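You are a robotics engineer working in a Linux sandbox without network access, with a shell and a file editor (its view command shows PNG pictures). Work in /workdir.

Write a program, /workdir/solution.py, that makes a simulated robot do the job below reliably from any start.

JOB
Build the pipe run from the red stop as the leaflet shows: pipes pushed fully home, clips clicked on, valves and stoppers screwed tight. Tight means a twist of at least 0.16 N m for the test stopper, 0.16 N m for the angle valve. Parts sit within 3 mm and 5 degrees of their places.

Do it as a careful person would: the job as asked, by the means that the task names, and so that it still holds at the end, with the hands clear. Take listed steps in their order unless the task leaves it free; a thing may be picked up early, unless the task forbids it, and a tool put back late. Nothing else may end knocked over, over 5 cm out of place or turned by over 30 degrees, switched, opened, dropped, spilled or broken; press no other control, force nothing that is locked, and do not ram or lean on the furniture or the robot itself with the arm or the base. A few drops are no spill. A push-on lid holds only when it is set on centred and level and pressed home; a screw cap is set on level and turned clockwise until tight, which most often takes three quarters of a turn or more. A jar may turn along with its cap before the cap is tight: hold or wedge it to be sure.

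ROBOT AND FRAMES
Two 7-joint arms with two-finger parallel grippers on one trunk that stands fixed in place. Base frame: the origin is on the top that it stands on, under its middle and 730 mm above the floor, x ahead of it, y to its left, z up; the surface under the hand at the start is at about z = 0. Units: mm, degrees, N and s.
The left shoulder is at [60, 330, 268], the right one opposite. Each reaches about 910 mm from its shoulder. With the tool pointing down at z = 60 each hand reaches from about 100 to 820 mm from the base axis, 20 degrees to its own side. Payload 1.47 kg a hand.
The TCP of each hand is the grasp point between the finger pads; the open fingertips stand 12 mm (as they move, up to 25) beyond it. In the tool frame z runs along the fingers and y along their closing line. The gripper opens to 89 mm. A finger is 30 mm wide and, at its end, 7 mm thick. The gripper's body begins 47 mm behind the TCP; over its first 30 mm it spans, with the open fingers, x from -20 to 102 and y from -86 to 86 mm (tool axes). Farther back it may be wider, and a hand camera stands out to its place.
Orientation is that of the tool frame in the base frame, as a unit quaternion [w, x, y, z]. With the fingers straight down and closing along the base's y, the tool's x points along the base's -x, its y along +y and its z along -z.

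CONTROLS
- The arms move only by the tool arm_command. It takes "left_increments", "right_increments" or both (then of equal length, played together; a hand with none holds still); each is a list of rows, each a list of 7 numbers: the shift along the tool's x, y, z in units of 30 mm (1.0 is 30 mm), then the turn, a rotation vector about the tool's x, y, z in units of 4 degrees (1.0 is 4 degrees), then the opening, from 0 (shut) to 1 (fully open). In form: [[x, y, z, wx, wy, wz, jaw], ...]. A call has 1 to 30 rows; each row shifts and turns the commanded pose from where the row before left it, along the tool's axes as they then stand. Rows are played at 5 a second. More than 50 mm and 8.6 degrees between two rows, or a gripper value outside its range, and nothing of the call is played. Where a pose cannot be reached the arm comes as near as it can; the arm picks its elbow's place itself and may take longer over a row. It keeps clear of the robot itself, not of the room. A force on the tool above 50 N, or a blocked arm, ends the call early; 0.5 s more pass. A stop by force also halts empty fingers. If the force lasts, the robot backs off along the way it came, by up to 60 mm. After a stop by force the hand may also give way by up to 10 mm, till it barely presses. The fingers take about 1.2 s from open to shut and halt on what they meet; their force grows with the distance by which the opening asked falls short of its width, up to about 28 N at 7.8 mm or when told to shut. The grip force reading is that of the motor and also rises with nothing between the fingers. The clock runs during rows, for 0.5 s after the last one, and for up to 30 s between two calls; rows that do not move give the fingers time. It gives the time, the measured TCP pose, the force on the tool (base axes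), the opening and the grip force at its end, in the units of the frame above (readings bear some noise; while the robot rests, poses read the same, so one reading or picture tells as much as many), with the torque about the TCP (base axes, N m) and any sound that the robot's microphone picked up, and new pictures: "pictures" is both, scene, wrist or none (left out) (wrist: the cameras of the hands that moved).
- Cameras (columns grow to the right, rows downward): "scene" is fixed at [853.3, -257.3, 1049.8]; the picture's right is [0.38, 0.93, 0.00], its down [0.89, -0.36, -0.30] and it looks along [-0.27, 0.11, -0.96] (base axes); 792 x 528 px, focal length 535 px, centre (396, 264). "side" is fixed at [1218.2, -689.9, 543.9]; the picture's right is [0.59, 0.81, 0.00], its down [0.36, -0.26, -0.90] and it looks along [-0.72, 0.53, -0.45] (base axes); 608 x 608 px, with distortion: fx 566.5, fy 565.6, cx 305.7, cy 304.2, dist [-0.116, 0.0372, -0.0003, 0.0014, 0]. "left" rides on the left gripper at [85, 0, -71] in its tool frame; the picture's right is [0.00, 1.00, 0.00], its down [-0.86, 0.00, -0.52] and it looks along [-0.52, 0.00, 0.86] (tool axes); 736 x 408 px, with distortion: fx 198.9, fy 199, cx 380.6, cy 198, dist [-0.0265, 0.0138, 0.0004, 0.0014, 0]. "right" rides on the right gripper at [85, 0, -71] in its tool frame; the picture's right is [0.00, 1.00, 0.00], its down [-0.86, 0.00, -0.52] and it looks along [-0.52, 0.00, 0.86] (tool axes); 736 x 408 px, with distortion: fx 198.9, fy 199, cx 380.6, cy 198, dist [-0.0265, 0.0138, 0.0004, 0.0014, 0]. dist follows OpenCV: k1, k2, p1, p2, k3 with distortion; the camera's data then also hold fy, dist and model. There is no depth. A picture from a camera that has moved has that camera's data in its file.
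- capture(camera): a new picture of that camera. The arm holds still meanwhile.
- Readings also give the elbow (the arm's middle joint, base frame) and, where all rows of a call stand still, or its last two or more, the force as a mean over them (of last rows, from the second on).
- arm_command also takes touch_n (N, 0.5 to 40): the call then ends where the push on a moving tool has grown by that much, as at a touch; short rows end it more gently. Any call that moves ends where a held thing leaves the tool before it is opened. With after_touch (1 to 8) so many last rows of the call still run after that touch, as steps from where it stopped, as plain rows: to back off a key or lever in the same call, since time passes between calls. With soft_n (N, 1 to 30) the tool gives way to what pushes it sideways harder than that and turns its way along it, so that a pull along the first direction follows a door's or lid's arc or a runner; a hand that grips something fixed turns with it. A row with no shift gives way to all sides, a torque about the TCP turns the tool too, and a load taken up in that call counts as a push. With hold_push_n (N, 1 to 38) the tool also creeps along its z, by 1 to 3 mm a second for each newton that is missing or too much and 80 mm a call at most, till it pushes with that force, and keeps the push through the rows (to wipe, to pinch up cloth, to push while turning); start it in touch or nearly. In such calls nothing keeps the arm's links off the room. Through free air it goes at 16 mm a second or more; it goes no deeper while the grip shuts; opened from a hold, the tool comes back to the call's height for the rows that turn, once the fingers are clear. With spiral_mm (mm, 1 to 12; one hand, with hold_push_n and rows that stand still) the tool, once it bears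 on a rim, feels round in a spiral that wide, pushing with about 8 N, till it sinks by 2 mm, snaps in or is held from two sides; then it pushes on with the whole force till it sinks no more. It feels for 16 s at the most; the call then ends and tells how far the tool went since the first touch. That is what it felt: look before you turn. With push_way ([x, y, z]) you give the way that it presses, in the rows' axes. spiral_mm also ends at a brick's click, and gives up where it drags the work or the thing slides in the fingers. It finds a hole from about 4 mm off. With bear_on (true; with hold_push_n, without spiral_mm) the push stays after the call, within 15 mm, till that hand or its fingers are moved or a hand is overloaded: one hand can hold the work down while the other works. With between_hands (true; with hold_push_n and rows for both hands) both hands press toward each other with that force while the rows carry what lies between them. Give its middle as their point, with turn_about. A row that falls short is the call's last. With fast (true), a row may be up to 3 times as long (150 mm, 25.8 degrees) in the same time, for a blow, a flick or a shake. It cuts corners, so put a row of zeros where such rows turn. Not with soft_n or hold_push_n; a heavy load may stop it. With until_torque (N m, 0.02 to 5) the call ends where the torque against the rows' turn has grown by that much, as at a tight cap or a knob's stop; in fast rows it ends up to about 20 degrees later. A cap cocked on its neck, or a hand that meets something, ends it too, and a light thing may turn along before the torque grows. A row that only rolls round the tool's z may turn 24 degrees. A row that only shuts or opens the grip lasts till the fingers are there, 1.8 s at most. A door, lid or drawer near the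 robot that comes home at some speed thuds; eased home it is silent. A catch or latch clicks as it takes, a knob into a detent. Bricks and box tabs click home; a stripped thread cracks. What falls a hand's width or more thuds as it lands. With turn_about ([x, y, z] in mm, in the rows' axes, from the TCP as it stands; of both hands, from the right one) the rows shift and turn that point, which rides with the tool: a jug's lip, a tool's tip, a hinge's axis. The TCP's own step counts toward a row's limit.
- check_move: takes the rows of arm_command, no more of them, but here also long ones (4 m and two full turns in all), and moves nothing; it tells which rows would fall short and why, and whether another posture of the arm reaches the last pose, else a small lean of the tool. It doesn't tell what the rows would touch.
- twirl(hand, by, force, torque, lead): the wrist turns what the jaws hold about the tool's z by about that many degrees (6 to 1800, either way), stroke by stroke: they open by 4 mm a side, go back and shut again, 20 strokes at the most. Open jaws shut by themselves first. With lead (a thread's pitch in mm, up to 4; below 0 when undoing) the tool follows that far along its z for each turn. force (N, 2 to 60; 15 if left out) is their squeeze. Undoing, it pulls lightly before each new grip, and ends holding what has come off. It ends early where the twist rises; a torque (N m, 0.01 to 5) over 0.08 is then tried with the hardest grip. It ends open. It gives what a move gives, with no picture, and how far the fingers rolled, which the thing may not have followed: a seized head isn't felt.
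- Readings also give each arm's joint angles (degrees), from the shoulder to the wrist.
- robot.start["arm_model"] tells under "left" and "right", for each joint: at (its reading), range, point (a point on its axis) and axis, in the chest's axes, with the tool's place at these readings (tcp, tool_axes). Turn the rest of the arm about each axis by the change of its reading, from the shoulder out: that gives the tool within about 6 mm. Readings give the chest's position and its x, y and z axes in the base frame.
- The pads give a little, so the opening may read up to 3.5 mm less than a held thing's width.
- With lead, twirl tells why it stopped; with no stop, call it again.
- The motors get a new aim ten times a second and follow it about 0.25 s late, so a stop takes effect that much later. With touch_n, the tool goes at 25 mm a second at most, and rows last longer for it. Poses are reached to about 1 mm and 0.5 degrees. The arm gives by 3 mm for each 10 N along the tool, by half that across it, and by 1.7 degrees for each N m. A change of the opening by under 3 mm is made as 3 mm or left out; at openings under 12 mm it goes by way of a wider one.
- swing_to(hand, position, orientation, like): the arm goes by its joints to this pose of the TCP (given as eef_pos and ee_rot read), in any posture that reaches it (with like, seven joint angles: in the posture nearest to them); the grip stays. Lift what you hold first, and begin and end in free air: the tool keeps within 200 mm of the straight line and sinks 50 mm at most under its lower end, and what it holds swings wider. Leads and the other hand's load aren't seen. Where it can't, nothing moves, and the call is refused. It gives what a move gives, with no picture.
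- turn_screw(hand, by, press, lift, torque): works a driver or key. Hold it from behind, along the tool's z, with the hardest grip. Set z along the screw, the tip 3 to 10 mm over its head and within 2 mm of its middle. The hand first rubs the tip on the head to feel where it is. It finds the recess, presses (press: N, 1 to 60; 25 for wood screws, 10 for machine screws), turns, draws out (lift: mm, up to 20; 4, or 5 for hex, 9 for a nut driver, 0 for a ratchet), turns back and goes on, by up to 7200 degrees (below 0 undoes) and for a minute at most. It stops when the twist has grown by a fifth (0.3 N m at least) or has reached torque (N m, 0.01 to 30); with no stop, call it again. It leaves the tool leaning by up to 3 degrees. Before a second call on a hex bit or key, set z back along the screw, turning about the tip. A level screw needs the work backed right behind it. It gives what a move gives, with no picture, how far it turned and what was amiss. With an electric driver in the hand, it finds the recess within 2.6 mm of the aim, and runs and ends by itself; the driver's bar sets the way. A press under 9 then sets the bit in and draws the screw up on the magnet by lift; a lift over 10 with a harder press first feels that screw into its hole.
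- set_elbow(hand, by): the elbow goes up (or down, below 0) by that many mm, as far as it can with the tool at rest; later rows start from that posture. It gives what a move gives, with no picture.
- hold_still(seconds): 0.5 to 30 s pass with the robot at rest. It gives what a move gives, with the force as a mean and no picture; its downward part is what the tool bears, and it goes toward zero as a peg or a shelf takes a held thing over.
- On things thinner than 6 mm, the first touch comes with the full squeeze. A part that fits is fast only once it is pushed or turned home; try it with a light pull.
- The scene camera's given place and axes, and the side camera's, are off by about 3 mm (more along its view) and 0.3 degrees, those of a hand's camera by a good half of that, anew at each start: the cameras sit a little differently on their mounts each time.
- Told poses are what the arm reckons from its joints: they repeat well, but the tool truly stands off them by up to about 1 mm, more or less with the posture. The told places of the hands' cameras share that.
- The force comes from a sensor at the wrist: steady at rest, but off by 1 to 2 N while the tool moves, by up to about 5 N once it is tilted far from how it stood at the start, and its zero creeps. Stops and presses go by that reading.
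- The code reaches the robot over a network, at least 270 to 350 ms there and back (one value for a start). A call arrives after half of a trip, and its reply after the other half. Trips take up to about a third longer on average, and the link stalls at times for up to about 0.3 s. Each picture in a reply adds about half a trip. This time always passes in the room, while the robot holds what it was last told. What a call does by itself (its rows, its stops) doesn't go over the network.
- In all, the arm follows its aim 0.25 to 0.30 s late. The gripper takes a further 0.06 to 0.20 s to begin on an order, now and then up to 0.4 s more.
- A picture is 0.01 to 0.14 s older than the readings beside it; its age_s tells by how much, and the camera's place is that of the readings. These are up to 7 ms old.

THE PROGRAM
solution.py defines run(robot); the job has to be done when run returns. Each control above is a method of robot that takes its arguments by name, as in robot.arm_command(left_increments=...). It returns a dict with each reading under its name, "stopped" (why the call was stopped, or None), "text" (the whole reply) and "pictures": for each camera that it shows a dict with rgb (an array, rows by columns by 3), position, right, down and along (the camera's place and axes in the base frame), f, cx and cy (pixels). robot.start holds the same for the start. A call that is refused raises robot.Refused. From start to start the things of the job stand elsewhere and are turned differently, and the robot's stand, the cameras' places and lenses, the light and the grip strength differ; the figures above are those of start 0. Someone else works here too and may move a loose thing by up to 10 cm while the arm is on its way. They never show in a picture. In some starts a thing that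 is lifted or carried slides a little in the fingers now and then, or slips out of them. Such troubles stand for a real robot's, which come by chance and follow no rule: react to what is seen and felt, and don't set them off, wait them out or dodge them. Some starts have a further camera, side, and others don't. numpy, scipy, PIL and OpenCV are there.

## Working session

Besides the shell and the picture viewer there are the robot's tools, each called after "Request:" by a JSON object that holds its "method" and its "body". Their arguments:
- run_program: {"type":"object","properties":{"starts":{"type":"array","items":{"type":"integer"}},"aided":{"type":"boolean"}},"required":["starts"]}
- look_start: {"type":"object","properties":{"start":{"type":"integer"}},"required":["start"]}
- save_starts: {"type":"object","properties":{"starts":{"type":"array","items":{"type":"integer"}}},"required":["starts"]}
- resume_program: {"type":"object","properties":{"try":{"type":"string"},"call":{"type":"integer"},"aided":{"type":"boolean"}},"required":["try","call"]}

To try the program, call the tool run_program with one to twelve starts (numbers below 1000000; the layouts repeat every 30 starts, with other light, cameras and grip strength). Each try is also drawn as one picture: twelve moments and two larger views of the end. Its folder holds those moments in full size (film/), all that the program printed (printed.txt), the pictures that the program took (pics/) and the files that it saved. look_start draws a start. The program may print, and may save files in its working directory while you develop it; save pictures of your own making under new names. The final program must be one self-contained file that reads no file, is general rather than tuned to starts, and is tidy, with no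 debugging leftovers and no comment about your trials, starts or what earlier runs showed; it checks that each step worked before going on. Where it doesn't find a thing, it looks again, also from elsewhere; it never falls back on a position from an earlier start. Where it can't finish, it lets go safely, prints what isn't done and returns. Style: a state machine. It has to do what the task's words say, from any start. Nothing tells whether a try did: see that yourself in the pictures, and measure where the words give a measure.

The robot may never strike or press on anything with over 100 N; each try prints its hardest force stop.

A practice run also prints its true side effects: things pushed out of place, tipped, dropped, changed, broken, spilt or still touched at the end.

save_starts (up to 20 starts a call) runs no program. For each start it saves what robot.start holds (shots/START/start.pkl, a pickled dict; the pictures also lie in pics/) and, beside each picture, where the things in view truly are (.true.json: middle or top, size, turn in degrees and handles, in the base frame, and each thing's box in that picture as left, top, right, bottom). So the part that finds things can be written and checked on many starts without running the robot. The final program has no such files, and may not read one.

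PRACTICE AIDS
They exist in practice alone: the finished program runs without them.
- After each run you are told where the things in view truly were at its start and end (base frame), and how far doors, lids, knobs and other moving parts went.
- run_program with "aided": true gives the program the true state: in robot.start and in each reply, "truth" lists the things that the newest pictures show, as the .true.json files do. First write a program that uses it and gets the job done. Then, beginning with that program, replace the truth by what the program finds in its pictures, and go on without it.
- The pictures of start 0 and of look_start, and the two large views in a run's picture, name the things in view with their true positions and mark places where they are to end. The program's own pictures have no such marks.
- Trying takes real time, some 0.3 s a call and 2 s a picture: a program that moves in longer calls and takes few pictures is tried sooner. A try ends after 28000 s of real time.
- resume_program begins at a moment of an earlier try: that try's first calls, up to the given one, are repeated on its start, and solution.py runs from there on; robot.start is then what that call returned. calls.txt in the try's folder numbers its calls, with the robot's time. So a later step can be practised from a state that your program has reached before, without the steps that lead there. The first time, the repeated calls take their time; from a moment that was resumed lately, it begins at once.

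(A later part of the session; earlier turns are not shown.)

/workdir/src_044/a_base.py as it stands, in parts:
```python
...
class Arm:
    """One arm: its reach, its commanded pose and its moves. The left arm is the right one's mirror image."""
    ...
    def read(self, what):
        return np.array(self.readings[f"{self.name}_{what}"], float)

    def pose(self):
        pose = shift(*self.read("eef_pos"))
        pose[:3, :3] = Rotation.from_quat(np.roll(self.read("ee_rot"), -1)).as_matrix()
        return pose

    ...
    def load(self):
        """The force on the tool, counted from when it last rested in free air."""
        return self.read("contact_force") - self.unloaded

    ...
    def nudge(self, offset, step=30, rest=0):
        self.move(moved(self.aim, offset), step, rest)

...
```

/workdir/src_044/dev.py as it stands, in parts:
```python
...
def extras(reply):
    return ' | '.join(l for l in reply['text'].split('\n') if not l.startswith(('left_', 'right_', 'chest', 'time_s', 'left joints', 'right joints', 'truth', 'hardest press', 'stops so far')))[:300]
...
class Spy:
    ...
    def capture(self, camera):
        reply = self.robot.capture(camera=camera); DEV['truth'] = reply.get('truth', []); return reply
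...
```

```bash
cd /workdir; cat src/g_world.py src/h_planner.py src/i_hand.py src/dev.py; cat mk
```

```text
# -------------------------------------------------------------------- world

class Terrain:
    """The height of what stands on the table, seen from above, as it is and widened by some margins."""

    CORNER, SIZE, MARGINS = np.array([100, -950]), (800, 1900), (2, 4, 8)

    def __init__(self, prisms):
        heights = np.zeros(self.SIZE, np.float32)
        for prism in prisms:
            low, high = self.cells(corners(prism).min(0) - 1), self.cells(corners(prism).max(0) + 2)
            window = heights[low[0]:high[0], low[1]:high[1]]
            cells = np.argwhere(window > -1) + low + self.CORNER
            tops = Shape(prism).exit(np.c_[cells, np.zeros(len(cells))], Z[None]) if len(cells) else window
            np.maximum(window, tops.reshape(window.shape), out=window)
        self.heights = {0: heights, **{margin: grown(heights, margin) for margin in self.MARGINS}}

    def cells(self, points):
        return tuple(np.clip(np.int32(points[..., k] - self.CORNER[k] + 0.5), 0, self.SIZE[k] - 1) for k in (0, 1))

    def above(self, points, margin=0):
        """How far the lowest of the points stays above the terrain."""
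        return np.min(points[..., 2] - self.heights[margin][self.cells(points)], axis=-1)

    def room(self, points):
        """How many of the margins the points keep."""
        return sum(self.above(points, margin) > 1 for margin in self.MARGINS)


def spread(count):
    """Directions spread evenly over the sphere."""
    height, angle = 1 - (2 * np.arange(count) + 1) / count, 2.4 * np.arange(count)
    return np.c_[np.sqrt(1 - height ** 2) * np.cos(angle), np.sqrt(1 - height ** 2) * np.sin(angle), height]


@dataclass(eq=False)
class Part:
    """A part, known at first by its material and place alone, and by its kind and pose after a close look."""
    material: str
    place: np.ndarray
    doubt: int = 0          # 1 for a faint spot, 2 where a close look found nothing
    kind: Kind = None
    pose: np.ndarray = None
    fresh: bool = False     # whether the pose was seen since the last upset
    fitted: bool = False

    def put(self, pose):
        self.pose, self.place = pose, apply(pose, self.kind.shape.middle)

    def distance(self, place):
        return np.linalg.norm((self.place - place)[:2])

    def covers(self, place):
        """Whether a spot at this place may be this very part."""
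        points = apply(self.pose, self.kind.shape.points) if self.kind is PIPE else self.place[None]
        return np.linalg.norm((points - place)[:, :2], axis=1).min() < (15 if self.kind is PIPE else 25)

    def prisms(self):
        if self.kind:
            return self.kind.shape.at(self.pose)
        return [rod(32, 0, 58 if self.material == "brass" else 44, shift(*self.place[:2]), 12)]


class World:
    """What is known of the bench, the rail and the parts."""

    def __init__(self):
        self.bench = self.rail = self.leaflet = None
        self.parts = []

    def loose(self):
        return [part for part in self.parts if not part.fitted and not part.doubt]

    def footing(self, part):
        """How far a part's middle is behind the board's front edge."""
        return apply(inv(self.bench), part.place)[1] + 180

    def terrain(self, without=None):
        prisms = BENCH.at(self.bench) + RAIL.at(self.rail) + RAIL_BED.at(self.rail)
        prisms += [prism for at in CRADLE_PLACES for prism in CRADLE_BULK.at(self.bench @ at)]
        prisms += [] if self.leaflet is None else LEAFLET.at(self.bench @ self.leaflet)
        return Terrain(prisms + [prism for part in self.parts if part is not without and not part.doubt
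                                 for prism in part.prisms()])

    def spots(self, picture, seen):
        """Where each material shows in a picture that shows the bench at the pose seen."""
        known = [*BENCH.prisms[1:], *RAIL.at(RAIL_ON_BENCH), *([] if self.leaflet is None else LEAFLET.at(self.leaflet))]
        known += [prism for part in self.parts if part.fitted for prism in part.kind.shape.at(inv(self.bench) @ part.pose)]
        return {material: [apply(self.bench, place) for place in places]
                for material, places in find_spots(picture, seen, known).items()}

    def add_spots(self, spots, wanted):
        """Takes in the spots that are new; of each material, as many as are wanted count as likely."""
        for material, places in spots.items():
            same = [part for part in self.parts if part.material == material and not part.fitted]
            places = [place for place in places if all(part.distance(place) > 10 for part in same if part.doubt == 2)]
            self.parts += [Part(material, place, int(rank >= wanted.count(material))) for rank, place in enumerate(places[:8])
                           if not any(part.covers(place) for part in same if part.doubt < 2)]

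    def align(self, pictures, place, spans=(0,)):
        """Corrects the bench, the rail and the parts on them from pictures of a place, trying starts as far off as the spans."""
        bench, rail, about = self.bench, self.rail, placed(self.bench, place)
        starts = [bench @ shift(x, y) for x, y in product(spans, spans)]
        self.bench = locate(BENCH, starts, pictures, (2, 2, 0.4 * len(spans), 0.03, 0.03, 0.15), about)
        self.rail = self.bench @ inv(bench) @ rail
        if np.all(np.abs(apply(inv(self.rail), place)[:2]) < (240, 60)):
            # Only the open clip seats tell where the rail is lengthwise; with too little sight of them it follows the bench.
            open_seats = len(SEATS) - sum(part.fitted and part.kind is CLIP for part in self.parts)
            lengthwise = open_seats * len(pictures) > 1
            starts = [self.rail @ shift(x, y) for x, y in product((0, -1.5, 1.5, -3, 3) if lengthwise else [0], (0, -2, 2))]
            self.rail = locate(RAIL, starts, pictures, (lengthwise, 1, 0.2, 0.02, 0.02, 0.1), about)
        for part in self.parts:
            if part.kind:
                part.put((self.rail @ inv(rail) if part.fitted else self.bench @ inv(bench)) @ part.pose)

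    def coppery(self, pose, pictures):
        """Whether one of the pictures shows copper along a pipe at this pose; in others it may shine white."""
        axis = apply(inv(self.bench) @ pose, grid(both(42), (0, 0), 6))
        return max(np.median(shades(picture, self.bench, axis)[1]) for picture in pictures) > 0.3

    def recognise(self, part, pictures, thorough=True):
        """Finds the kind and pose of a part in close pictures. Tells whether they show it."""
        ground, finds = Terrain(BOARD.at(self.bench)), []

        def weigh(kind, pose):
            pose = refine(kind.shape, pose, pictures)
            share, evidence = support(kind.shape, pose, pictures)
            sunk = max(0, -ground.above(apply(pose, kind.shape.points)) - 2.5)
            if kind is PIPE and not self.coppery(pose, pictures):       # any two long edges look like a pipe
                share = evidence = 0
            finds.append((evidence - 25 * sunk, share / kind.plain, kind, pose))

        if part.kind:
            weigh(part.kind, part.pose)
        for tumbled in (False, True)[:1 + thorough]:
            for kind in (kind for kind in KINDS if kind.material == part.material):
                rests = [tipped(down, -Z) for down in (spread(70) if tumbled else kind.downs)]
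                rotations = every(turns(Z, range(0, 360, 20 if tumbled else 15)), rests)
                for pose in search(kind.shape, rotations, part.place, pictures, *((24, 4) if tumbled else (6, 2))):
                    weigh(kind, refine(kind.shape, pose, pictures, reaches=(7, 5, 4)) if tumbled else pose)
            evidence, plain, kind, pose = max(finds, key=lambda find: find[0])
            if plain > 0.87:
                break
        note('  recognise', part.material, kind.name, 'plain %.2f ev %.0f' % (plain, evidence), 'tumbled' * tumbled, versus(kind, pose))  #DEV
        if plain < (0.65 if thorough else 0.8) or evidence < 40:
            return False
        part.kind, part.doubt, part.fresh = kind, 0, True
        part.put(kind.squared(pose))
        twice = [other for other in self.parts if other.distance(part.place) < 15
                 or other.material == part.material and not other.kind and part.covers(other.place)]
        self.parts = [other for other in self.parts if other is part or other.fitted or other not in twice]
        for picture in pictures:
            picture.cover(part.prisms())
        return True


# ----------------------------------------------------------------- planning

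def strain(terrain, arm, tools, widths):
    """How awkward it is to hold the tool so, infinite where it can't be done, and the leeway for the fingers."""
    costs, leeways = np.full(len(tools), np.inf), np.full(len(tools), 3.0)
    lean, ease = angle_between(tools[:, :3, 2], -Z), np.zeros(len(tools))
    upright = (lean < 73) & (np.abs(tools[:, 2, 1]) < 0.18)
    ease[upright] = arm.ease(tools[upright])
    for width, (leeway, extra) in product(np.unique(widths), ((6, 0), (3, 2))):
        left = np.flatnonzero((widths == width) & (ease > 0) & np.isinf(costs))
        for some in np.array_split(left, len(left) // 300 + 1):
            room = terrain.room(apply(tools[some], hand_points(width, leeway)))
            costs[some], leeways[some] = extra + np.array([np.inf, 2, 0.7, 0])[np.int32(room)], leeway
    close = np.isfinite(costs) & (ease < BERTH)
    if close.any():
        costs[close] += 0.9 * np.maximum(BERTH - arm.reach(arm.posture(tools[close]))[1], 0)
    return costs + 3 * np.exp(-np.maximum(ease, 0) / 8) + (lean / 55) ** 2 + 5 * np.abs(tools[:, 2, 1]), leeways


@dataclass
class Hop:
    """One carry: an arm takes the part with a grasp and sets it down, at its goal or to take it afresh."""
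    cost: float
    arm: Arm
    grasp: np.void
    target: np.ndarray
    final: bool


class Planner:
    """Finds the carries that bring a part from how it lies to its goal."""

    HOP_COST = 5

    def __init__(self, arms, terrain, bench, kind, goal, entry, luck):
        self.arms, self.terrain, self.kind, self.goal, self.entry, self.luck = arms, terrain, kind, goal, entry, luck
        yaws, self.outline, self.bench = turns(Z, range(0, 360, 20)), kind.shape.points[::5], bench
        self.spots = every([bench @ shift(*spot) for spot in grid(both(350), (-130, 140), 45, BOARD_TOP).reshape(-1, 3)], yaws)
        self.stages = [self.free_places(tipped(down, -Z)) for down in kind.downs]
        if kind.screws:
            holes = every(bench @ BLOCKS @ shift(z=BLOCK_TOP - THREAD), yaws)
            self.stages[0] = holes[terrain.above(apply(holes, self.outline[self.outline[:, 2] > THREAD]), 4) > -1]

    def free_places(self, pose):
        """The poses on open board that are tilted like this one."""
        poses = self.spots @ self.kind.resting(pose)
        return poses[self.terrain.above(apply(poses, self.outline), 8) > -1]

    def best(self, arm, grasps, costs, targets, offsets=((0, 0, 0),)):
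        """For each target, the cheapest of the grasps with which the arm can put the part there."""
        if not len(grasps):
            return []
        tools, widths = every(targets, grasps["pose"]), np.tile(grasps["width"], len(targets))
        worst = np.max([strain(self.terrain, arm, shift(*offset) @ tools, widths)[0] for offset in offsets], axis=0)
        totals = worst.reshape(len(targets), -1) + costs + self.luck(len(costs)) + self.luck((len(targets), 1))
        return [(total.min(), grasps[total.argmin()], target) for total, target in zip(totals, targets)
                if np.isfinite(total.min())]

    def holds(self, pose):
        """For each arm, the grasps by which it can take the part as it lies, with their costs."""
        grasps = self.kind.grasps
        for arm in self.arms:
            costs = strain(self.terrain, arm, pose @ grasps["pose"], grasps["width"])[0] + grasps["flaw"]
            yield arm, grasps[np.isfinite(costs)], costs[np.isfinite(costs)]

    def handicap(self, arm, tools):
        """What it costs to drive the part home with the tool at these poses in the goal's frame."""
        if self.kind.screws:
            axial = (angle_between(tools[:, :3, 2], -Z) < 3) & (np.hypot(*tools[:, :2, 3].T) < 2)
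            return np.where(axial, np.abs(tools[:, 0, 1]), np.inf)
        if self.kind is PIPE:       # the other hand needs room to hold the fitting down, and a shallow grasp slips
            overhang = -apply(tools, hand_points(15, 0))[..., 0].min(1)
            shallow = np.maximum((tools @ shift(z=fingertip(15)))[:, 2, 3] + 5.5, 0)
            return np.where((overhang < 63) & (arm.side * self.entry[1] > 0), overhang / 20 + 2 * shallow, np.inf)
        return 4 * np.abs(tools[:, 1, 1]) * (self.kind is not CLIP)     # a push across the pads would pivot a fitting

    def finishes(self, arm, grasps, costs):
        hops = []
        for twin in turns(Z, self.kind.twins) if len(grasps) else ():
            totals = costs + self.handicap(arm, twin @ grasps["pose"])
            few = np.argsort(totals)[:min(300, np.isfinite(totals).sum())]
            hops += [Hop(cost, arm, grasp, target, True) for cost, grasp, target
                     in self.best(arm, grasps[few], totals[few], [self.goal @ twin], (0 * X, self.entry))]
        return hops

    def stopovers(self, arm, grasps, costs, pose, stages):
        if not len(stages):
            return []
        tools = stages[0] @ grasps["pose"]
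        usable = np.flatnonzero((tools[:, 2, 2] < -0.3) & (np.abs(tools[:, 2, 1]) < 0.18))
        usable = usable[apply(tools[usable], hand_points(30, 3)[::3])[..., 2].min(1) > BOARD_TOP]
        few = usable[np.argsort(costs[usable] + 3 * tools[usable, 2, 2])[:max(10, 4000 // len(stages))]]
        return [Hop(cost + self.detour(pose, target), arm, grasp, target, False)
                for cost, grasp, target in self.best(arm, grasps[few], costs[few], stages)]

    def detour(self, pose, stage):
        """What it costs to go by way of a place: the distances, and more if it is near the board's front edge."""
        there, onward = (np.linalg.norm((stage - end)[:2, 3]) for end in (pose, self.goal))
        return (there + 1.5 * onward) / 250 + 2.5 * ((inv(self.bench) @ stage)[1, 3] < -115)

    def route(self, holds, pose, stops):
        """The first carry of the cheapest way with so many stops, bearing the cost of all; None if there is none."""
        if stops == 0:
            hops = [hop for hold in holds for hop in self.finishes(*hold)]
        else:
            tries = [hop for hold, stages in product(holds, self.stages[:1] if stops == 1 else self.stages[1:])
                     for hop in self.stopovers(*hold, pose, stages)]
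            tries.sort(key=lambda hop: hop.cost)
            hops = []
            for hop in tries[:4] + tries[4::len(tries) // 16 + 1]:
                onward = self.route(list(self.holds(hop.target)), hop.target, stops - 1)
                if onward:
                    hops.append(replace(hop, cost=hop.cost + self.HOP_COST + onward.cost))
                if len(hops) == 4:
                    break
        return min(hops, key=lambda hop: hop.cost, default=None)

    def aside(self, pose, away):
        """The easiest carry to any free place that is well away from a point; the part may stay tilted as it is."""
        far = [poses[np.linalg.norm((poses[:, :3, 3] - away)[:, :2], axis=1) > 110]
               for poses in (*self.stages, self.free_places(pose))]
        hops = [hop for hold, stages in product(self.holds(pose), far) for hop in self.stopovers(*hold, pose, stages)]
        return min(hops, key=lambda hop: hop.cost, default=None)

    def plan(self, pose):
        """The next carry for a part that lies at a pose."""
        holds, hops = list(self.holds(pose)), []
        for stops in range(3):
            hops += filter(None, [self.route(holds, pose, stops)])
            if hops and min(hop.cost for hop in hops) < 9 * (stops + 1) + 3:
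                break
        return min(hops, key=lambda hop: hop.cost, default=None)


# -------------------------------------------------------------------- hands

FINGER_EDGES = Shape(*[box(xs, (side * 45.12, side * 45.13), zs)
                       for side in both(1) for xs, zs in (((-15.58, -15.57), (-22, 8)), ((-12, 11), (11.04, 11.05)))])
TALLEST_LOOSE = BOARD_TOP + RING_TOP


def clearance(terrain, tools, points):
    """How far points that ride on the tool stay above the terrain, and above anything that may have been put there."""
    points = apply(tools, points).reshape(-1, 3)
    return min(terrain.above(points, 8), points[:, 2].min() - TALLEST_LOOSE)


class Hand(Arm):
    """An arm with its camera. How the open fingers show in it tells where the camera truly sits."""

    CAMERA, ALONG = np.array([84.88, 0.06, -70.59]), unit(np.array([-0.5173, 0, 0.8558]))

    def __init__(self, robot, name, readings):
        super().__init__(robot, name, readings)
        self.parked = False
        self.cameras = []
        self.calibrate(robot.start["pictures"][name])

    def picture(self, data, tool, camera):
        right, down, along = np.array([Y, np.cross(self.ALONG, Y), self.ALONG]) @ tool[:3, :3].T
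        return Picture(dict(data, position=apply(tool, camera), right=right, down=down, along=along))

    def calibrate(self, data):
        picture = self.picture(data, np.eye(4), self.CAMERA)
        fingers = refine(FINGER_EDGES, np.eye(4), [picture], (3, 3, 3, 0, 0, 0), np.eye(4), (5, 4, 3, 2, 1.4, 1, 1))
        self.cameras.append(self.CAMERA - fingers[:3, 3])

    def look(self):
        data = self.robot.capture(camera=self.name)["pictures"][self.name]
        if self.gap() > FULL_GAP - 0.5:
            self.calibrate(data)
        picture = self.picture(data, self.pose(), np.median(self.cameras, axis=0))
        picture.cover(Shape(*finger_prisms(self.gap())).at(self.pose()))
        keep(self, data, picture)  #DEV
        return picture

    def outline(self, opening=None):
        """Points on the hand as it is, or as it opens further."""
        width = round(self.gap())
        return hand_points(width, max(0, (opening or 0) - width) / 2)

    def travel(self, terrain, pose, load=np.zeros((0, 3))):
        """Goes to a pose, rising on the way as far as it takes to keep the hand and its load clear of the terrain."""
        self.aim, self.parked = self.pose(), False
        points, height = np.vstack([self.outline(), load]), min(self.aim[2, 3], pose[2, 3])
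        for _ in range(25):
            over = np.array([moved(end, Z * max(0, height - end[2, 3])) for end in (self.aim, pose)])
            tools, room = self.reach(np.linspace(*self.posture(over), 60))
            missing = max(10 - clearance(terrain, tools, points), min(BERTH / 2, *room[[0, -1]]) - room.min())
            if missing < 1:
                break
            height += max(missing, 5)
        if height > self.aim[2, 3] + 1:
            self.move(over[0], 25)
        self.swing(over[1], gently=len(load) > 0)
        self.move(pose, 25, rest=1)
        error = inv(self.pose()) @ pose
        if np.linalg.norm(error[:3, 3]) > 5 or np.linalg.norm(turn_of(error)) > 2.5:
            raise Setback("the hand fell short of a pose")
        self.tare()

    def withdraw(self, terrain):
        """Rises straight up and opens wide."""
        rise = 12 - clearance(terrain, self.pose(), self.outline(FULL_GAP))
        self.nudge(Z * (max(rise, 0) + max(self.load()[2], 0) / 3), step=15)
        self.grip(FULL_GAP)

    def park(self, terrain):
        """Goes out of the other hand's way and the scene camera's view."""
        if not self.parked:
            self.travel(terrain, placed(spin(Z, 40 * self.side) @ DOWN, (330, 540 * self.side, 330)))
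            self.parked = True


import pickle, time, builtins
np.set_printoptions(suppress=True, linewidth=250)
DEV = dict(truth=[], t=0, n=0, pics=[], t0=time.time())
def note(*a):
    with open('log.txt', 'a') as f: builtins.print(*a, *(['@%.0f/%.0f' % (DEV['t'], time.time() - DEV['t0'])] if a[0][0] != ' ' else []), file=f)
def extras(reply):
    return ' | '.join(l for l in reply['text'].split('\n') if not l.startswith(('left_', 'right_', 'chest', 'time_s', 'left joints', 'right joints', 'truth', 'hardest press', 'stops so far')))[:300]
def trace(arm, control, arguments, reply):
    DEV['t'] = reply['time_s']; x = extras(reply)
    with open('trace.txt', 'a') as f:
        builtins.print('%.1f' % reply['time_s'], arm.name[0], control[:5], len(arguments.get(arm.name + '_increments', [])), {k: v for k, v in arguments.items() if k in ('touch_n', 'hold_push_n')} or '', arm.pose()[:3, 3], 'F', arm.load().round(1), 'M', arm.read('moment'), 'gap', arm.gap(), 'J', arm.read('joint angles').round().astype(int), x[:120], file=f)
    if x and 'changed by as much' not in x and control != 'twirl' and 'spiral_mm' not in arguments: note('  !', arm.name, x, '@%.0f' % DEV['t'])
def keep(hand, data, picture):
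    DEV['n'] += 1
    with open('views.pkl', 'ab') as f:
        pickle.dump(dict(n=DEV['n'], t=DEV['t'], hand=hand.name, pose=hand.pose(), gap=hand.gap(), truth=DEV['truth'], cam={**{k: v for k, v in data.items() if k != 'rgb'}, 'position': picture.eye, 'right': picture.axes[0], 'down': picture.axes[1], 'along': picture.axes[2]}), f)
def versus(kind, pose):
    c = apply(pose, kind.shape.middle); T = [t for t in DEV['truth'] if kind.name in t['name'] and 'board' not in t['name'] and 'leaflet' not in t['name'] and (kind is not PIPE or 'copper' in t['name'])]
    if not T: return '#%d at %s tilt %.0f' % (DEV['n'], c.round(), angle_between(pose[:3, 2], Z))
    t = min(T, key=lambda t: np.linalg.norm(c - t['centre']))
    return '#%d at %s err %s tilt %.0f/%.0f' % (DEV['n'], c.round(), (c - t['centre']).round(1), angle_between(pose[:3, 2], Z), t['tilt'])
class Spy:
    def __init__(self, robot): self.robot = robot
    def __getattr__(self, name): return getattr(self.robot, name)
    def capture(self, camera):
        reply = self.robot.capture(camera=camera); DEV['truth'] = reply.get('truth', []); return reply
def run(robot):
    Job(Spy(robot)).run()
#!/bin/bash
cd /workdir; M="src/a_base.py src/b_shapes.py src/c_models.py src/d_vision.py src/e_survey.py src/f_kinds.py src/g_world.py src/h_planner.py src/i_hand.py src/j_job.py"
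if [ "$1" = final ]; then cat $M | grep -v '#DEV' > solution.py; else cat $M src/dev.py $1 > solution.py; fi
python -c "import ast;ast.parse(open('solution.py').read())"; python -m pyflakes solution.py 2>/dev/null | head
```

```bash
cd /workdir; cat src/e_survey.py | head -100; ls start0/pics; cat start0/pics/000_scene.json | head -50; ls runs | tail -20; ls runs/044_start217; grep -n "snap" runs/044_start217/calls.txt | head -30
```

```text
# ------------------------------------------------------------------- survey

REACH = 770     # from a shoulder, along the table


def tint(picture, points):
    """The logarithm of the colours that show at these points."""
    return np.log(np.float32(sample(picture.rgb, picture.project(points))) + 8)


def find_bench(picture):
    """The bench's pose as the picture shows it: a greenish oblong on warm wood, with the rail on it."""
    points = grid((100, 1000), (-850, 850), 5, BOARD_TOP)
    colours, shown = tint(picture, points), sample(picture.clear, picture.project(points)) > 0.99
    warmth = colours[..., 0] - colours[..., 1]
    cold, warm = np.percentile(warmth[shown], (10, 55))
    warmth = np.float32((np.clip(warmth, cold, warm) - (cold + warm) / 2) * shown)
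    finds = []
    for yaw in range(0, 180, 3):
        local = np.abs(apply(spin(Z, -yaw), grid(both(480), both(480), 5)))
        beyond = np.maximum(local[..., 0] - 400, local[..., 1] - 180)
        response = cv2.filter2D(warmth, -1, np.float32(np.sign(beyond) * (np.abs(beyond) < 40)), borderType=cv2.BORDER_CONSTANT)
        x, y, _ = points.reshape(-1, 3)[response.argmax()]
        finds.append((response.max(), yaw, x, y))
    _, yaw, x, y = max(finds)
    poses = [refine(BOARD, shift(x, y) @ spin(Z, yaw + turn), [picture], (9, 9, 0, 0, 0, 2), reaches=(5, 4, 3, 2))
             for turn in (0, 180)]
    poses = [refine(BENCH, pose, [picture], (3, 3, 6, 0.4, 0.4, 0.5)) for pose in poses]
    return max(poses, key=lambda pose: support(RAIL, pose @ RAIL_ON_BENCH, [picture])[1] + support(BENCH, pose, [picture])[1])


def blur(image, sigma):
    return cv2.GaussianBlur(np.float32(image), (0, 0), sigma)


def grown(image, radius):
    return cv2.dilate(np.float32(image), cv2.getStructuringElement(cv2.MORPH_ELLIPSE, (2 * radius + 1,) * 2))


def shades(picture, bench, points):
    """Lightness, redness and blueness at these points of the bench's frame, against the board's own colour."""
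    board = apply(bench, grid((-390, 390), (-170, 170), 10, BOARD_TOP))
    grey = np.median(tint(picture, board)[sample(picture.clear, picture.project(board)) > 0.9], axis=0)
    red, light, blue = np.moveaxis(tint(picture, apply(bench, points)) - grey, -1, 0)
    return light, red - light, blue - light


def find_leaflet(picture, bench):
    """The pose of the leaflet's lower edge in the bench's frame, or None."""
    points = grid((-500, 500), (186, 400), 2)
    light, _, blue = shades(picture, bench, points)
    _, labels, stats, _ = cv2.connectedComponentsWithStats(np.uint8(blur((blue > -0.06) & (light > -0.2), 1.5) > 0.7))
    wide = [label for label, stat in enumerate(stats) if label and stat[cv2.CC_STAT_WIDTH] > 150]
    if not wide:
        return None
    sheet = points[np.isin(labels, wide)]
    left, right = (sheet[np.argmax(sheet @ (way, -1.5, 0))] for way in (-1, 1))
    return placed(spin(Z, bearing(right - left)), (left + right) / 2)


def find_spots(picture, bench, known):
    """The places in the bench's frame where each material shows beside the known prisms, the likeliest first."""
    picture.cover([(outline, low, high, bench @ pose) for outline, low, high, pose in known])
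    points = grid((-900, 900), (-210, 300), 2, 28)
    beyond = np.abs(points[..., 0]) - 400
    points[..., 2] -= np.clip(beyond / 6, 0, BOARD_TOP)
    x, y, _ = np.moveaxis(apply(bench, points), -1, 0)
    free = sample(picture.clear, picture.project(apply(bench, points))) * (np.hypot(x - 60, np.abs(y) - 330) < REACH)
    light, red, blue = shades(picture, bench, points)
    colours = dict(blue=(blue > 0.3) & (red < -0.2), brass=(blue < -0.55) & (red < 0.62),
                   copper=(red > 0.32) & (red < 0.8), white=(light > 0.3) & (red < 0.07) & (blue > 0))
    spots = {}
    for material, colour in colours.items():
        spots[material] = peaks(points, colour * free, 55 if material == "copper" else 32)
        free = free * (1 - grown(blur(colour, 2) > (0.8 if material == "white" else 0.5), 6))
        free *= beyond < 180        # only the blue stoppers roll far
    # Chrome has no colour of its own: it shows as edges that run in more than one direction.
    slope = np.dstack(np.gradient(blur(light, 0.6)))
    slope = unit(slope) * (np.clip(np.linalg.norm(slope, axis=2) / 0.04 - 1, 0, 1) * free)[..., None]
    a, b = np.moveaxis(slope, 2, 0)
    spots["chrome"] = peaks(points, blur(a * a + b * b, 4) - np.hypot(blur(a * a - b * b, 4), blur(2 * a * b, 4)), 32)
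    return spots


def peaks(points, shown, radius):
    """The middles of the part-sized patches in a map, the strongest first."""
    density, places = blur(shown, 7) - blur(shown, 20), []
    for peak in sorted(map(tuple, np.argwhere((density == grown(density, 14)) & (density > 0.04))), key=density.item)[::-1]:
        place = points[peak]
        for _ in range(3):
            place = np.average(points, (0, 1), shown * (np.linalg.norm(points - place, axis=-1) < radius))
        if place[1] > -190 and all(np.linalg.norm(place - other) > 25 for other in places):
            places.append(place)
    return places
000_left.json
000_left.png
000_right.json
000_right.png
000_scene.json
000_scene.png
000_side.json
000_side.png
{"position": [853.3, -257.3, 1049.8], "right": [0.3757, 0.9268, 0.0], "down": [0.8853, -0.3588, -0.2959], "along": [-0.2742, 0.1112, -0.9552], "f": 535.0, "cx": 396.0, "cy": 264.0, "age_s": 0.111}043_start141
043_start142
043_start143
043_start145
043_start146
043_start147
043_start150
043_start152
044_start213
044_start214
044_start215
044_start216
044_start217
044_start218
044_start219
044_start220
044_start221
044_start222
044_start223
044_start224
calls.txt
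film
film.png
pics
printed.txt
solution.py
```

View /workdir/start0/pics/000_scene.png

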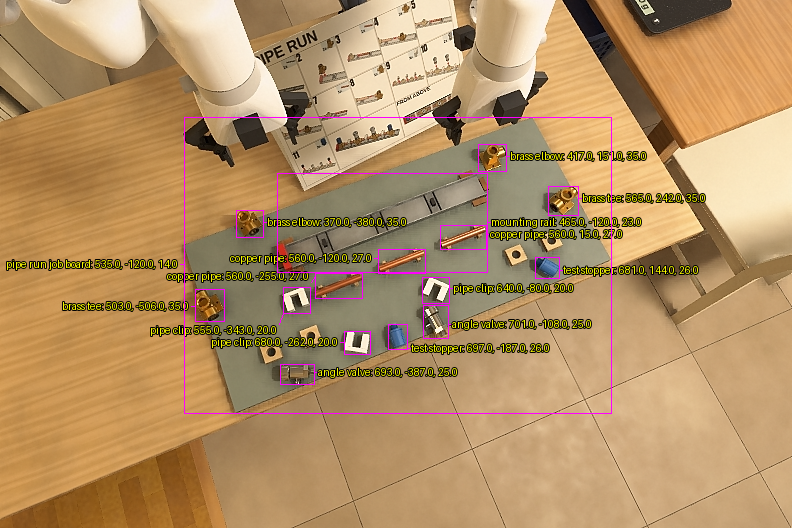

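```bash
cd /workdir; cat runs/044_start217/printed.txt; wc -l runs/044_start217/calls.txt; sed -n 640,850p runs/044_start217/calls.txt | cut -c1-110 | awk '{printf "%s; ", $0} END {print ""}' | cut -c1-9000
```

```text
tee 2: the tee is no longer where it was
The pipe run is built.
1406 runs/044_start217/calls.txt
640 997.3 s arm_command; 641 999.9 s swing_to; 642 1001.7 s swing_to; 643 1003.8 s arm_command; 644 1004.1 s capture; 645 1005.9 s swing_to; 646 1007.1 s arm_command; 647 1007.5 s capture; 648 1009.0 s swing_to; 649 1010.3 s arm_command; 650 1010.6 s capture; 651 1015.2 s swing_to; 652 1016.5 s arm_command; 653 1016.8 s capture; 654 1019.0 s arm_command; 655 1020.1 s arm_command; 656 1022.2 s arm_command; 657 1024.2 s arm_command; 658 1025.9 s arm_command; 659 1027.5 s arm_command; 660 1031.2 s arm_command; 661 1033.0 s swing_to; 662 1034.3 s arm_command; 663 1034.6 s capture; 664 1036.6 s arm_command; 665 1039.7 s arm_command; 666 1041.3 s arm_command; 667 1043.8 s arm_command; 668 1045.1 s arm_command; 669 1046.4 s arm_command; 670 1047.6 s arm_command; 671 1048.9 s arm_command; 672 1050.2 s arm_command; 673 1051.5 s arm_command; 674 1052.8 s arm_command; 675 1054.0 s arm_command; 676 1055.3 s arm_command; 677 1056.6 s arm_command; 678 1057.9 s arm_command; 679 1059.2 s arm_command; 680 1060.5 s arm_command; 681 1061.8 s arm_command; 682 1063.0 s arm_command; 683 1064.3 s arm_command; 684 1065.6 s arm_command; 685 1066.9 s arm_command; 686 1068.2 s arm_command; 687 1069.8 s arm_command; 688 1071.2 s arm_command; 689 1073.1 s arm_command; 690 1075.7 s swing_to; 691 1077.0 s arm_command; 692 1077.3 s capture; 693 1079.8 s swing_to; 694 1081.9 s arm_command; 695 1082.2 s capture; 696 1083.8 s swing_to; 697 1085.1 s arm_command; 698 1085.4 s capture; 699 1089.9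 s swing_to; 700 1091.5 s swing_to; 701 1093.6 s arm_command; 702 1093.9 s capture; 703 1095.6 s swing_to; 704 1096.9 s arm_command; 705 1097.2 s capture; 706 1098.8 s swing_to; 707 1100.1 s arm_command; 708 1100.4 s capture; 709 1103.5 s swing_to; 710 1104.8 s arm_command; 711 1105.2 s capture; 712 1106.8 s swing_to; 713 1108.1 s arm_command; 714 1108.5 s capture; 715 1110.2 s swing_to; 716 1111.4 s arm_command; 717 1111.8 s capture; 718 1116.1 s arm_command; 719 1118.2 s swing_to; 720 1120.3 s swing_to; 721 1121.6 s arm_command; 722 1121.9 s capture; 723 1124.2 s arm_command; 724 1125.3 s arm_command; 725 1128.3 s arm_command; 726 1130.0 s arm_command; 727 1132.1 s arm_command; 728 1134.4 s arm_command; 729 1135.8 s arm_command; 730 1139.7 s arm_command; 731 1142.5 s arm_command; 732 1144.2 s arm_command; 733 1145.9 s arm_command; 734 1148.5 s arm_command; 735 1150.2 s arm_command; 736 1151.9 s arm_command; 737 1153.6 s arm_command; 738 1153.9 s capture; 739 1156.1 s arm_command; 740 1159.2 s arm_command; 741 1161.0 s arm_command; 742 1163.2 s arm_command; 743 1164.9 s arm_command; 744 1166.7 s arm_command; 745 1168.4 s arm_command; 746 1170.9 s arm_command; 747 1172.0 s arm_command; 748 1173.6 s swing_to; 749 1175.3 s swing_to; 750 1176.6 s arm_command; 751 1177.9 s arm_command; 752 1179.4 s arm_command; 753 1181.9 s arm_command; 754 1183.1 s arm_command; 755 1184.4 s arm_command; 756 1185.7 s arm_command; 757 1187.0 s arm_command; 758 1188.3 s arm_command; 759 1189.6 s arm_command; 760 1190.9 s arm_command; 761 1192.2 s arm_command; 762 1193.4 s arm_command; 763 1194.7 s arm_command; 764 1196.2 s arm_command; 765 1198.7 s arm_command; 766 1201.1 s swing_to; 767 1203.2 s arm_command; 768 1203.5 s capture; 769 1205.8 s swing_to; 770 1207.9 s arm_command; 771 1208.2 s capture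; 772 1210.0 s swing_to; 773 1211.3 s arm_command; 774 1211.6 s capture; 775 1215.7 s swing_to; 776 1217.0 s arm_command; 777 1217.3 s capture; 778 1219.6 s swing_to; 779 1221.7 s arm_command; 780 1222.0 s capture; 781 1223.8 s swing_to; 782 1225.0 s arm_command; 783 1225.4 s capture; 784 1234.0 s swing_to; 785 1235.7 s swing_to; 786 1237.0 s arm_command; 787 1239.8 s swing_to; 788 1241.7 s swing_to; 789 1243.8 s arm_command; 790 1244.1 s capture; 791 1246.7 s arm_command; 792 1247.8 s arm_command; 793 1250.8 s arm_command; 794 1252.5 s arm_command; 795 1254.6 s arm_command; 796 1256.9 s arm_command; 797 1258.5 s arm_command; 798 1262.8 s arm_command; 799 1264.2 s swing_to; 800 1265.5 s arm_command; 801 1265.8 s capture; 802 1267.4 s arm_command; 803 1270.5 s arm_command; 804 1272.3 s arm_command; 805 1274.7 s arm_command; 806 1276.3 s arm_command; 807 1278.2 s arm_command; 808 1279.8 s arm_command; 809 1282.8 s swing_to; 810 1284.1 s arm_command; 811 1284.4 s capture; 812 1286.0 s swing_to; 813 1287.3 s arm_command; 814 1287.6 s capture; 815 1290.1 s swing_to; 816 1292.2 s arm_command; 817 1292.5 s capture; 818 1295.7 s arm_command; 819 1297.8 s swing_to; 820 1300.0 s swing_to; 821 1301.5 s arm_command; 822 1301.8 s capture; 823 1303.9 s arm_command; 824 1305.0 s arm_command; 825 1308.0 s arm_command; 826 1309.8 s arm_command; 827 1311.8 s arm_command; 828 1314.1 s arm_command; 829 1315.5 s arm_command; 830 1317.6 s arm_command; 831 1319.3 s arm_command; 832 1323.0 s arm_command; 833 1324.3 s swing_to; 834 1328.0 s arm_command; 835 1329.3 s arm_command; 836 1329.6 s capture; 837 1331.6 s arm_command; 838 1334.7 s arm_command; 839 1336.2 s arm_command; 840 1338.4 s arm_command; 841 1339.7 s arm_command; 842 1340.9 s arm_command; 843 1342.2 s arm_command; 844 1343.9 s arm_command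; 845 1345.5 s arm_command; 846 1347.2 s arm_command; 847 1349.9 s arm_command; 848 1351.0 s arm_command; 849 1352.7 s swing_to; 850 1354.5 s swing_to; 
```

View /workdir/runs/044_start217/film.png

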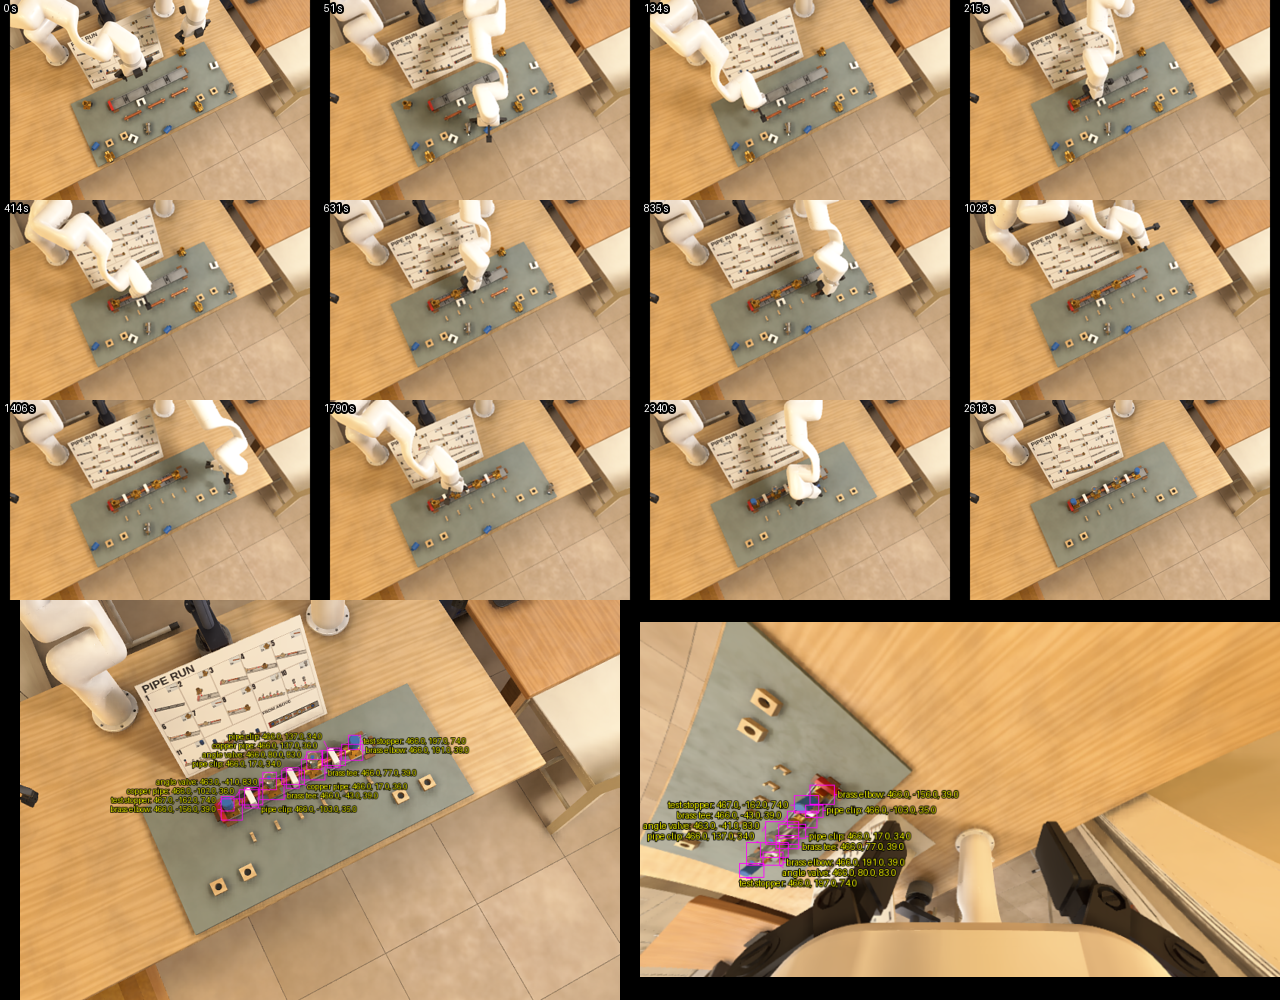

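```bash
cd /workdir; cat src/t_clip.py | head -30; grep -h "pressed" runs/043_*/log.txt runs/042_*/log.txt | sort -k2 -n | awk '{print $2, $(NF-2), $NF}' | tr '\n' ';'
cat > src/t_click.py <<'EOF'
def run(robot):
    readings = dict(robot.start)
    for name in ('left', 'right'):
        print(name, readings[name + '_eef_pos'], readings[name + '_finger_gap'], readings[name + '_contact_force'])
    hand = min((Arm.__new__(Arm) for _ in range(1)), key=id)
    name = min(('left', 'right'), key=lambda n: readings[n + '_eef_pos'][2])
    hand.robot, hand.name, hand.readings, hand.snaps = robot, name, readings, 0
    hand.aim = hand.pose(); hand.opening = 0; hand.unloaded = np.zeros(3)
    def clips():
        return [(np.round(t['centre'], 1).tolist(), t.get('tilt')) for t in robot.capture(camera='scene').get('truth', []) if 'clip' in t['name']]
    print(clips())
    for k in range(14):
        hand.nudge(-1.5 * Z, rest=1)
        print(k, hand.pose()[:3, 3], hand.load().round(1), extras(hand.readings))
        if hand.load()[2] > 44 or hand.snaps: break
    print(clips())
    hand.nudge(40 * Z, step=10, rest=1)
    print(clips())
EOF
./mk src/t_click.py
```

```text
def run(robot):
    l, r = arms(robot)
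    T = placed(spin(Z, -20) @ DOWN, [571, 180, 12 + 36 - 14 + 24])
    l.move(moved(T, Z * 90)); show(l, 'over'); l.call('set_elbow', hand='left', by=150); show(l, 'elbow')
    l.move(moved(T, Z * 40)); snap(l, 'c0')
    l.settle(moved(T, Z * 20)); print(l.feel(-20 * Z)); l.grip(0); show(l, 'grip'); snap(l, 'c1')
    l.nudge(Z * 70)
    S = placed(spin(Z, -89.6) @ DOWN, [467.3, 66, T[2, 3] + 4])
    l.move(moved(S, Z * 70)); l.settle(moved(S, Z * 40)); show(l, 'above'); snap(l, 'c2')
    truth(l, 'clip')
    print(l.feel(-45 * Z, 3)); show(l, 'touch')
    for k in range(22):
        l.nudge(-1.5 * Z, rest=2); show(l, 'push')
        if l.force()[2] > 38: break
    truth(l, 'clip')
    l.nudge(Z * l.force()[2] / 2.6, rest=2); show(l, 'relax')
    for k in range(3):
        l.nudge(Z * 1, rest=2); show(l, 'pull')
    l.nudge(-3 * Z)
    l.grip(60); l.nudge(Z * 50); snap(l, 'c3')
    truth(l, 'clip')
    pad()
-2.5 22.3] 1;-2.4 15.9] 1;-2.4 13.3] 1;-2.1 21.5] 1;-2.0 22.6] 1;-2.0 27.5] 1;-1.9 25.6] 1;-1.9 21.9] 1;-1.9 ] 1;-1.9 22.9] 1;-1.9 ] 1;-1.9 20.8] 1;-1.8 15.9] 1;-1.8 13.5] 1;-1.8 19.3] 1;-1.8 ] 1;-1.8 17.8] 1;-1.8 17.2] 1;-1.8 14.7] 1;-1.7 22.1] 1;-1.7 ] 1;-1.7 24.7] 1;-1.7 24.6] 1;-1.6 19.1] 1;-1.6 15.7] 1;-1.6 13.7] 1;-1.6 26.9] 1;-1.6 14.5] 1;-1.6 15.2] 1;-1.6 14.4] 1;-1.6 21.7] 1;-1.6 12.7] 1;-1.6 20.5] 1;-1.5 11.3] 1;-1.5 20.2] 1;-1.5 12.4] 1;-1.5 19.5] 1;-1.5 26.3] 1;-1.5 17.3] 1;-1.5 21.4] 1;-1.5 17.4] 1;-1.5 14.8] 1;-1.5 17.4] 1;-1.5 24.8] 1;-1.4 18.4] 1;-1.4 13.9] 1;-1.4 ] 1;-1.4 15.6] 1;-1.4 19.2] 1;-1.4 20.5] 1;-1.4 12.4] 1;-1.3 ] 1;-1.3 ] 1;-1.3 15.7] 1;-1.3 18.5] 1;-1.2 14.1] 1;-1.2 11.4] 1;-1.2 27.6] 1;-1.2 20.3] 1;-1.2 14.7] 1;-1.1 16.6] 1;-1.1 11.9] 1;-1.1 24.4] 1;-1.1 19.4] 1;-1.1 17.8] 1;-1.0 25.1] 1;-1.0 15.5] 1;-0.9 15.6] 1;-0.8 18.8] 1;
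```

Request:
{"method": "resume_program", "body": {"try": "044_start217", "call": 753, "aided": true}}

```text
start 217: the program ran to its end; ended at 1197 s after 13 calls; force stops 0; side effects: none; picture: runs/045_start217/film.png
truly, at the start (base frame, mm): brass elbow middle [404.0, -290.0, 35.0], turned 61.0 degrees; copper pipe middle [560.0, -105.0, 27.0], turned 90.0 degrees; brass tee middle [696.0, -297.0, 35.0], turned -176.0 degrees; copper pipe middle [560.0, 30.0, 27.0], turned 90.0 degrees; brass tee middle [674.0, 215.0, 35.0], turned 1.0 degrees; copper pipe middle [560.0, 165.0, 27.0], turned 90.0 degrees; brass elbow middle [365.0, 286.0, 35.0], turned 1.0 degrees; pipe clip middle [516.0, -37.0, 20.0], turned -6.0 degrees; pipe clip middle [668.0, -156.0, 20.0], turned -56.0 degrees; pipe clip middle [510.0, 402.0, 20.0], turned 173.0 degrees; test stopper middle [619.0, -341.0, 26.0], turned -156.0 degrees; angle valve middle [658.0, -69.0, 25.0], turned -107.0 degrees; angle valve middle [665.0, 415.0, 25.0], turned 52.0 degrees; test stopper middle [705.0, 21.0, 26.0], turned -34.0 degrees; mounting rail middle [465.0, 30.0, 23.0], turned 90.0 degrees; pipe run job board middle [535.0, 30.0, 14.0], turned 90.0 degrees
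truly, at the end (base frame, mm): brass elbow middle [467.0, -157.0, 39.0], turned 90.0 degrees; copper pipe middle [467.0, -103.0, 36.0], turned 90.0 degrees; brass tee middle [467.0, -43.0, 39.0], turned -90.0 degrees; copper pipe middle [467.0, 17.0, 36.0], turned -90.0 degrees; brass tee middle [466.0, 76.0, 39.0], turned 91.0 degrees; copper pipe middle [466.0, 136.0, 36.0], turned 90.0 degrees; brass elbow middle [466.0, 190.0, 39.0], turned -89.0 degrees; pipe clip middle [516.0, -39.0, 20.0], turned -7.0 degrees; pipe clip middle [466.0, -102.0, 34.0], turned -88.0 degrees; pipe clip middle [510.0, 401.0, 20.0], turned 173.0 degrees; test stopper middle [619.0, -343.0, 26.0], turned -156.0 degrees; angle valve middle [658.0, -71.0, 25.0], turned -107.0 degrees; angle valve middle [665.0, 414.0, 25.0], turned 52.0 degrees; test stopper middle [705.0, 20.0, 26.0], turned -35.0 degrees; mounting rail middle [466.0, 28.0, 23.0], turned 90.0 degrees; pipe run job board middle [536.0, 28.0, 14.0], turned 90.0 degrees
truly, parts that move: kitchen scale tare button slides from 0 (shut) to 2 (open) mm: -0 at the start, -0 to -0 on the way, -0 at the end
left [329.8, 539.8, 329.5] 88.9 [0.0, -0.3, 0.2]
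right [465.8, -102.9, 77.5] 0.0 [-0.6, 0.6, 1.0]
[([516.0, -39.0, 20.0], 90), ([466.0, -103.0, 35.0], 0), ([510.0, 401.0, 20.0], 90)]
0 [ 466.1 -102.8   77.5] [-0.8  0.4  3.2] 
1 [ 466.2 -103.    77.4] [-1.4  0.6  6.5] 
2 [ 466.7 -102.9   77.5] [-2.4  0.3  8.6] 
3 [ 466.9 -102.8   77.5] [-4.1 -1.1 12.9] 
4 [ 467.1 -102.7   77.5] [-5.2 -1.4 15.2] 
5 [ 467.  -102.4   77.4] [-6.2 -2.6 18.9] 
6 [ 467.1 -102.2   77.2] [-7.  -3.1 21.1] 
7 [ 467.2 -102.    77.1] [-8.8 -4.1 25. ] 
8 [ 466.4 -102.6   76.1] [-10.6  -4.   26.1] heard: snap
[([516.0, -39.0, 20.0], 90), ([466.0, -102.0, 34.0], 0), ([510.0, 401.0, 20.0], 90)]
[([516.0, -39.0, 20.0], 90), ([466.0, -102.0, 34.0], 0), ([510.0, 401.0, 20.0], 90)]
```

```bash
cd /workdir; cat > src/t_click2.py <<'EOF'
def run(robot):
    readings = dict(robot.start)
    hand = Arm.__new__(Arm)
    name = min(('left', 'right'), key=lambda n: readings[n + '_eef_pos'][2])
    hand.robot, hand.name, hand.readings, hand.snaps = robot, name, readings, 0
    hand.aim = hand.pose(); hand.opening = 0; hand.unloaded = np.zeros(3)
    print(hand.pose().round(2), hand.load(), hand.read('moment'), hand.read('joint angles'), extras(readings))
    def clips():
        return [(np.round(t['centre'], 1).tolist(), t.get('tilt')) for t in robot.capture(camera='scene').get('truth', []) if 'clip' in t['name']]
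    print(clips())
    for k in range(3):
        hand.nudge(-1.5 * Z, rest=1)
        print(k, hand.pose()[:3, 3], hand.load().round(1), extras(hand.readings))
        if hand.load()[2] > 44 or hand.snaps: break
    print(clips())
EOF
./mk src/t_click2.py
```

```text
(no output)
```

Request:
{"method": "resume_program", "body": {"try": "044_start217", "call": 763, "aided": true}}

```text
start 217: the program ran to its end; ended at 1200 s after 5 calls; force stops 0; side effects: run clip2 is still touched; picture: runs/046_start217/film.png
truly, at the start (base frame, mm): brass elbow middle [404.0, -290.0, 35.0], turned 61.0 degrees; copper pipe middle [560.0, -105.0, 27.0], turned 90.0 degrees; brass tee middle [696.0, -297.0, 35.0], turned -176.0 degrees; copper pipe middle [560.0, 30.0, 27.0], turned 90.0 degrees; brass tee middle [674.0, 215.0, 35.0], turned 1.0 degrees; copper pipe middle [560.0, 165.0, 27.0], turned 90.0 degrees; brass elbow middle [365.0, 286.0, 35.0], turned 1.0 degrees; pipe clip middle [516.0, -37.0, 20.0], turned -6.0 degrees; pipe clip middle [668.0, -156.0, 20.0], turned -56.0 degrees; pipe clip middle [510.0, 402.0, 20.0], turned 173.0 degrees; test stopper middle [619.0, -341.0, 26.0], turned -156.0 degrees; angle valve middle [658.0, -69.0, 25.0], turned -107.0 degrees; angle valve middle [665.0, 415.0, 25.0], turned 52.0 degrees; test stopper middle [705.0, 21.0, 26.0], turned -34.0 degrees; mounting rail middle [465.0, 30.0, 23.0], turned 90.0 degrees; pipe run job board middle [535.0, 30.0, 14.0], turned 90.0 degrees
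truly, at the end (base frame, mm): brass elbow middle [467.0, -157.0, 39.0], turned 90.0 degrees; copper pipe middle [467.0, -103.0, 36.0], turned 90.0 degrees; brass tee middle [467.0, -43.0, 39.0], turned -90.0 degrees; copper pipe middle [467.0, 17.0, 36.0], turned -90.0 degrees; brass tee middle [466.0, 76.0, 39.0], turned 91.0 degrees; copper pipe middle [466.0, 136.0, 36.0], turned 90.0 degrees; brass elbow middle [466.0, 190.0, 39.0], turned -89.0 degrees; pipe clip middle [516.0, -39.0, 20.0], turned -7.0 degrees; pipe clip middle [466.0, -102.0, 34.0], turned -88.0 degrees; pipe clip middle [510.0, 401.0, 20.0], turned 173.0 degrees; test stopper middle [619.0, -343.0, 26.0], turned -156.0 degrees; angle valve middle [658.0, -71.0, 25.0], turned -107.0 degrees; angle valve middle [665.0, 414.0, 25.0], turned 52.0 degrees; test stopper middle [705.0, 20.0, 26.0], turned -35.0 degrees; mounting rail middle [466.0, 28.0, 23.0], turned 90.0 degrees; pipe run job board middle [536.0, 28.0, 14.0], turned 90.0 degrees
[[   0.86    0.5     0.    465.9 ]
 [   0.5    -0.86    0.   -102.9 ]
 [   0.     -0.     -1.     76.2 ]
 [   0.      0.      0.      1.  ]] [-2.7 -0.4 24.8] [-0.16  0.06  0.02] [ 47.3  13.1 -18.2 129.    6.8  38.4  -5.9] heard: snap
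[([516.0, -39.0, 20.0], 90), ([466.0, -102.0, 34.0], 0), ([510.0, 401.0, 20.0], 90)]
0 [ 465.9 -102.8   76.1] [-3.7 -1.  26.9] 
1 [ 466.  -102.8   76.1] [-5.6 -2.2 31.5] 
2 [ 466.1 -102.7   76.1] [-6.7 -2.6 33.6] 
[([516.0, -39.0, 20.0], 90), ([466.0, -102.0, 34.0], 0), ([510.0, 401.0, 20.0], 90)]
```

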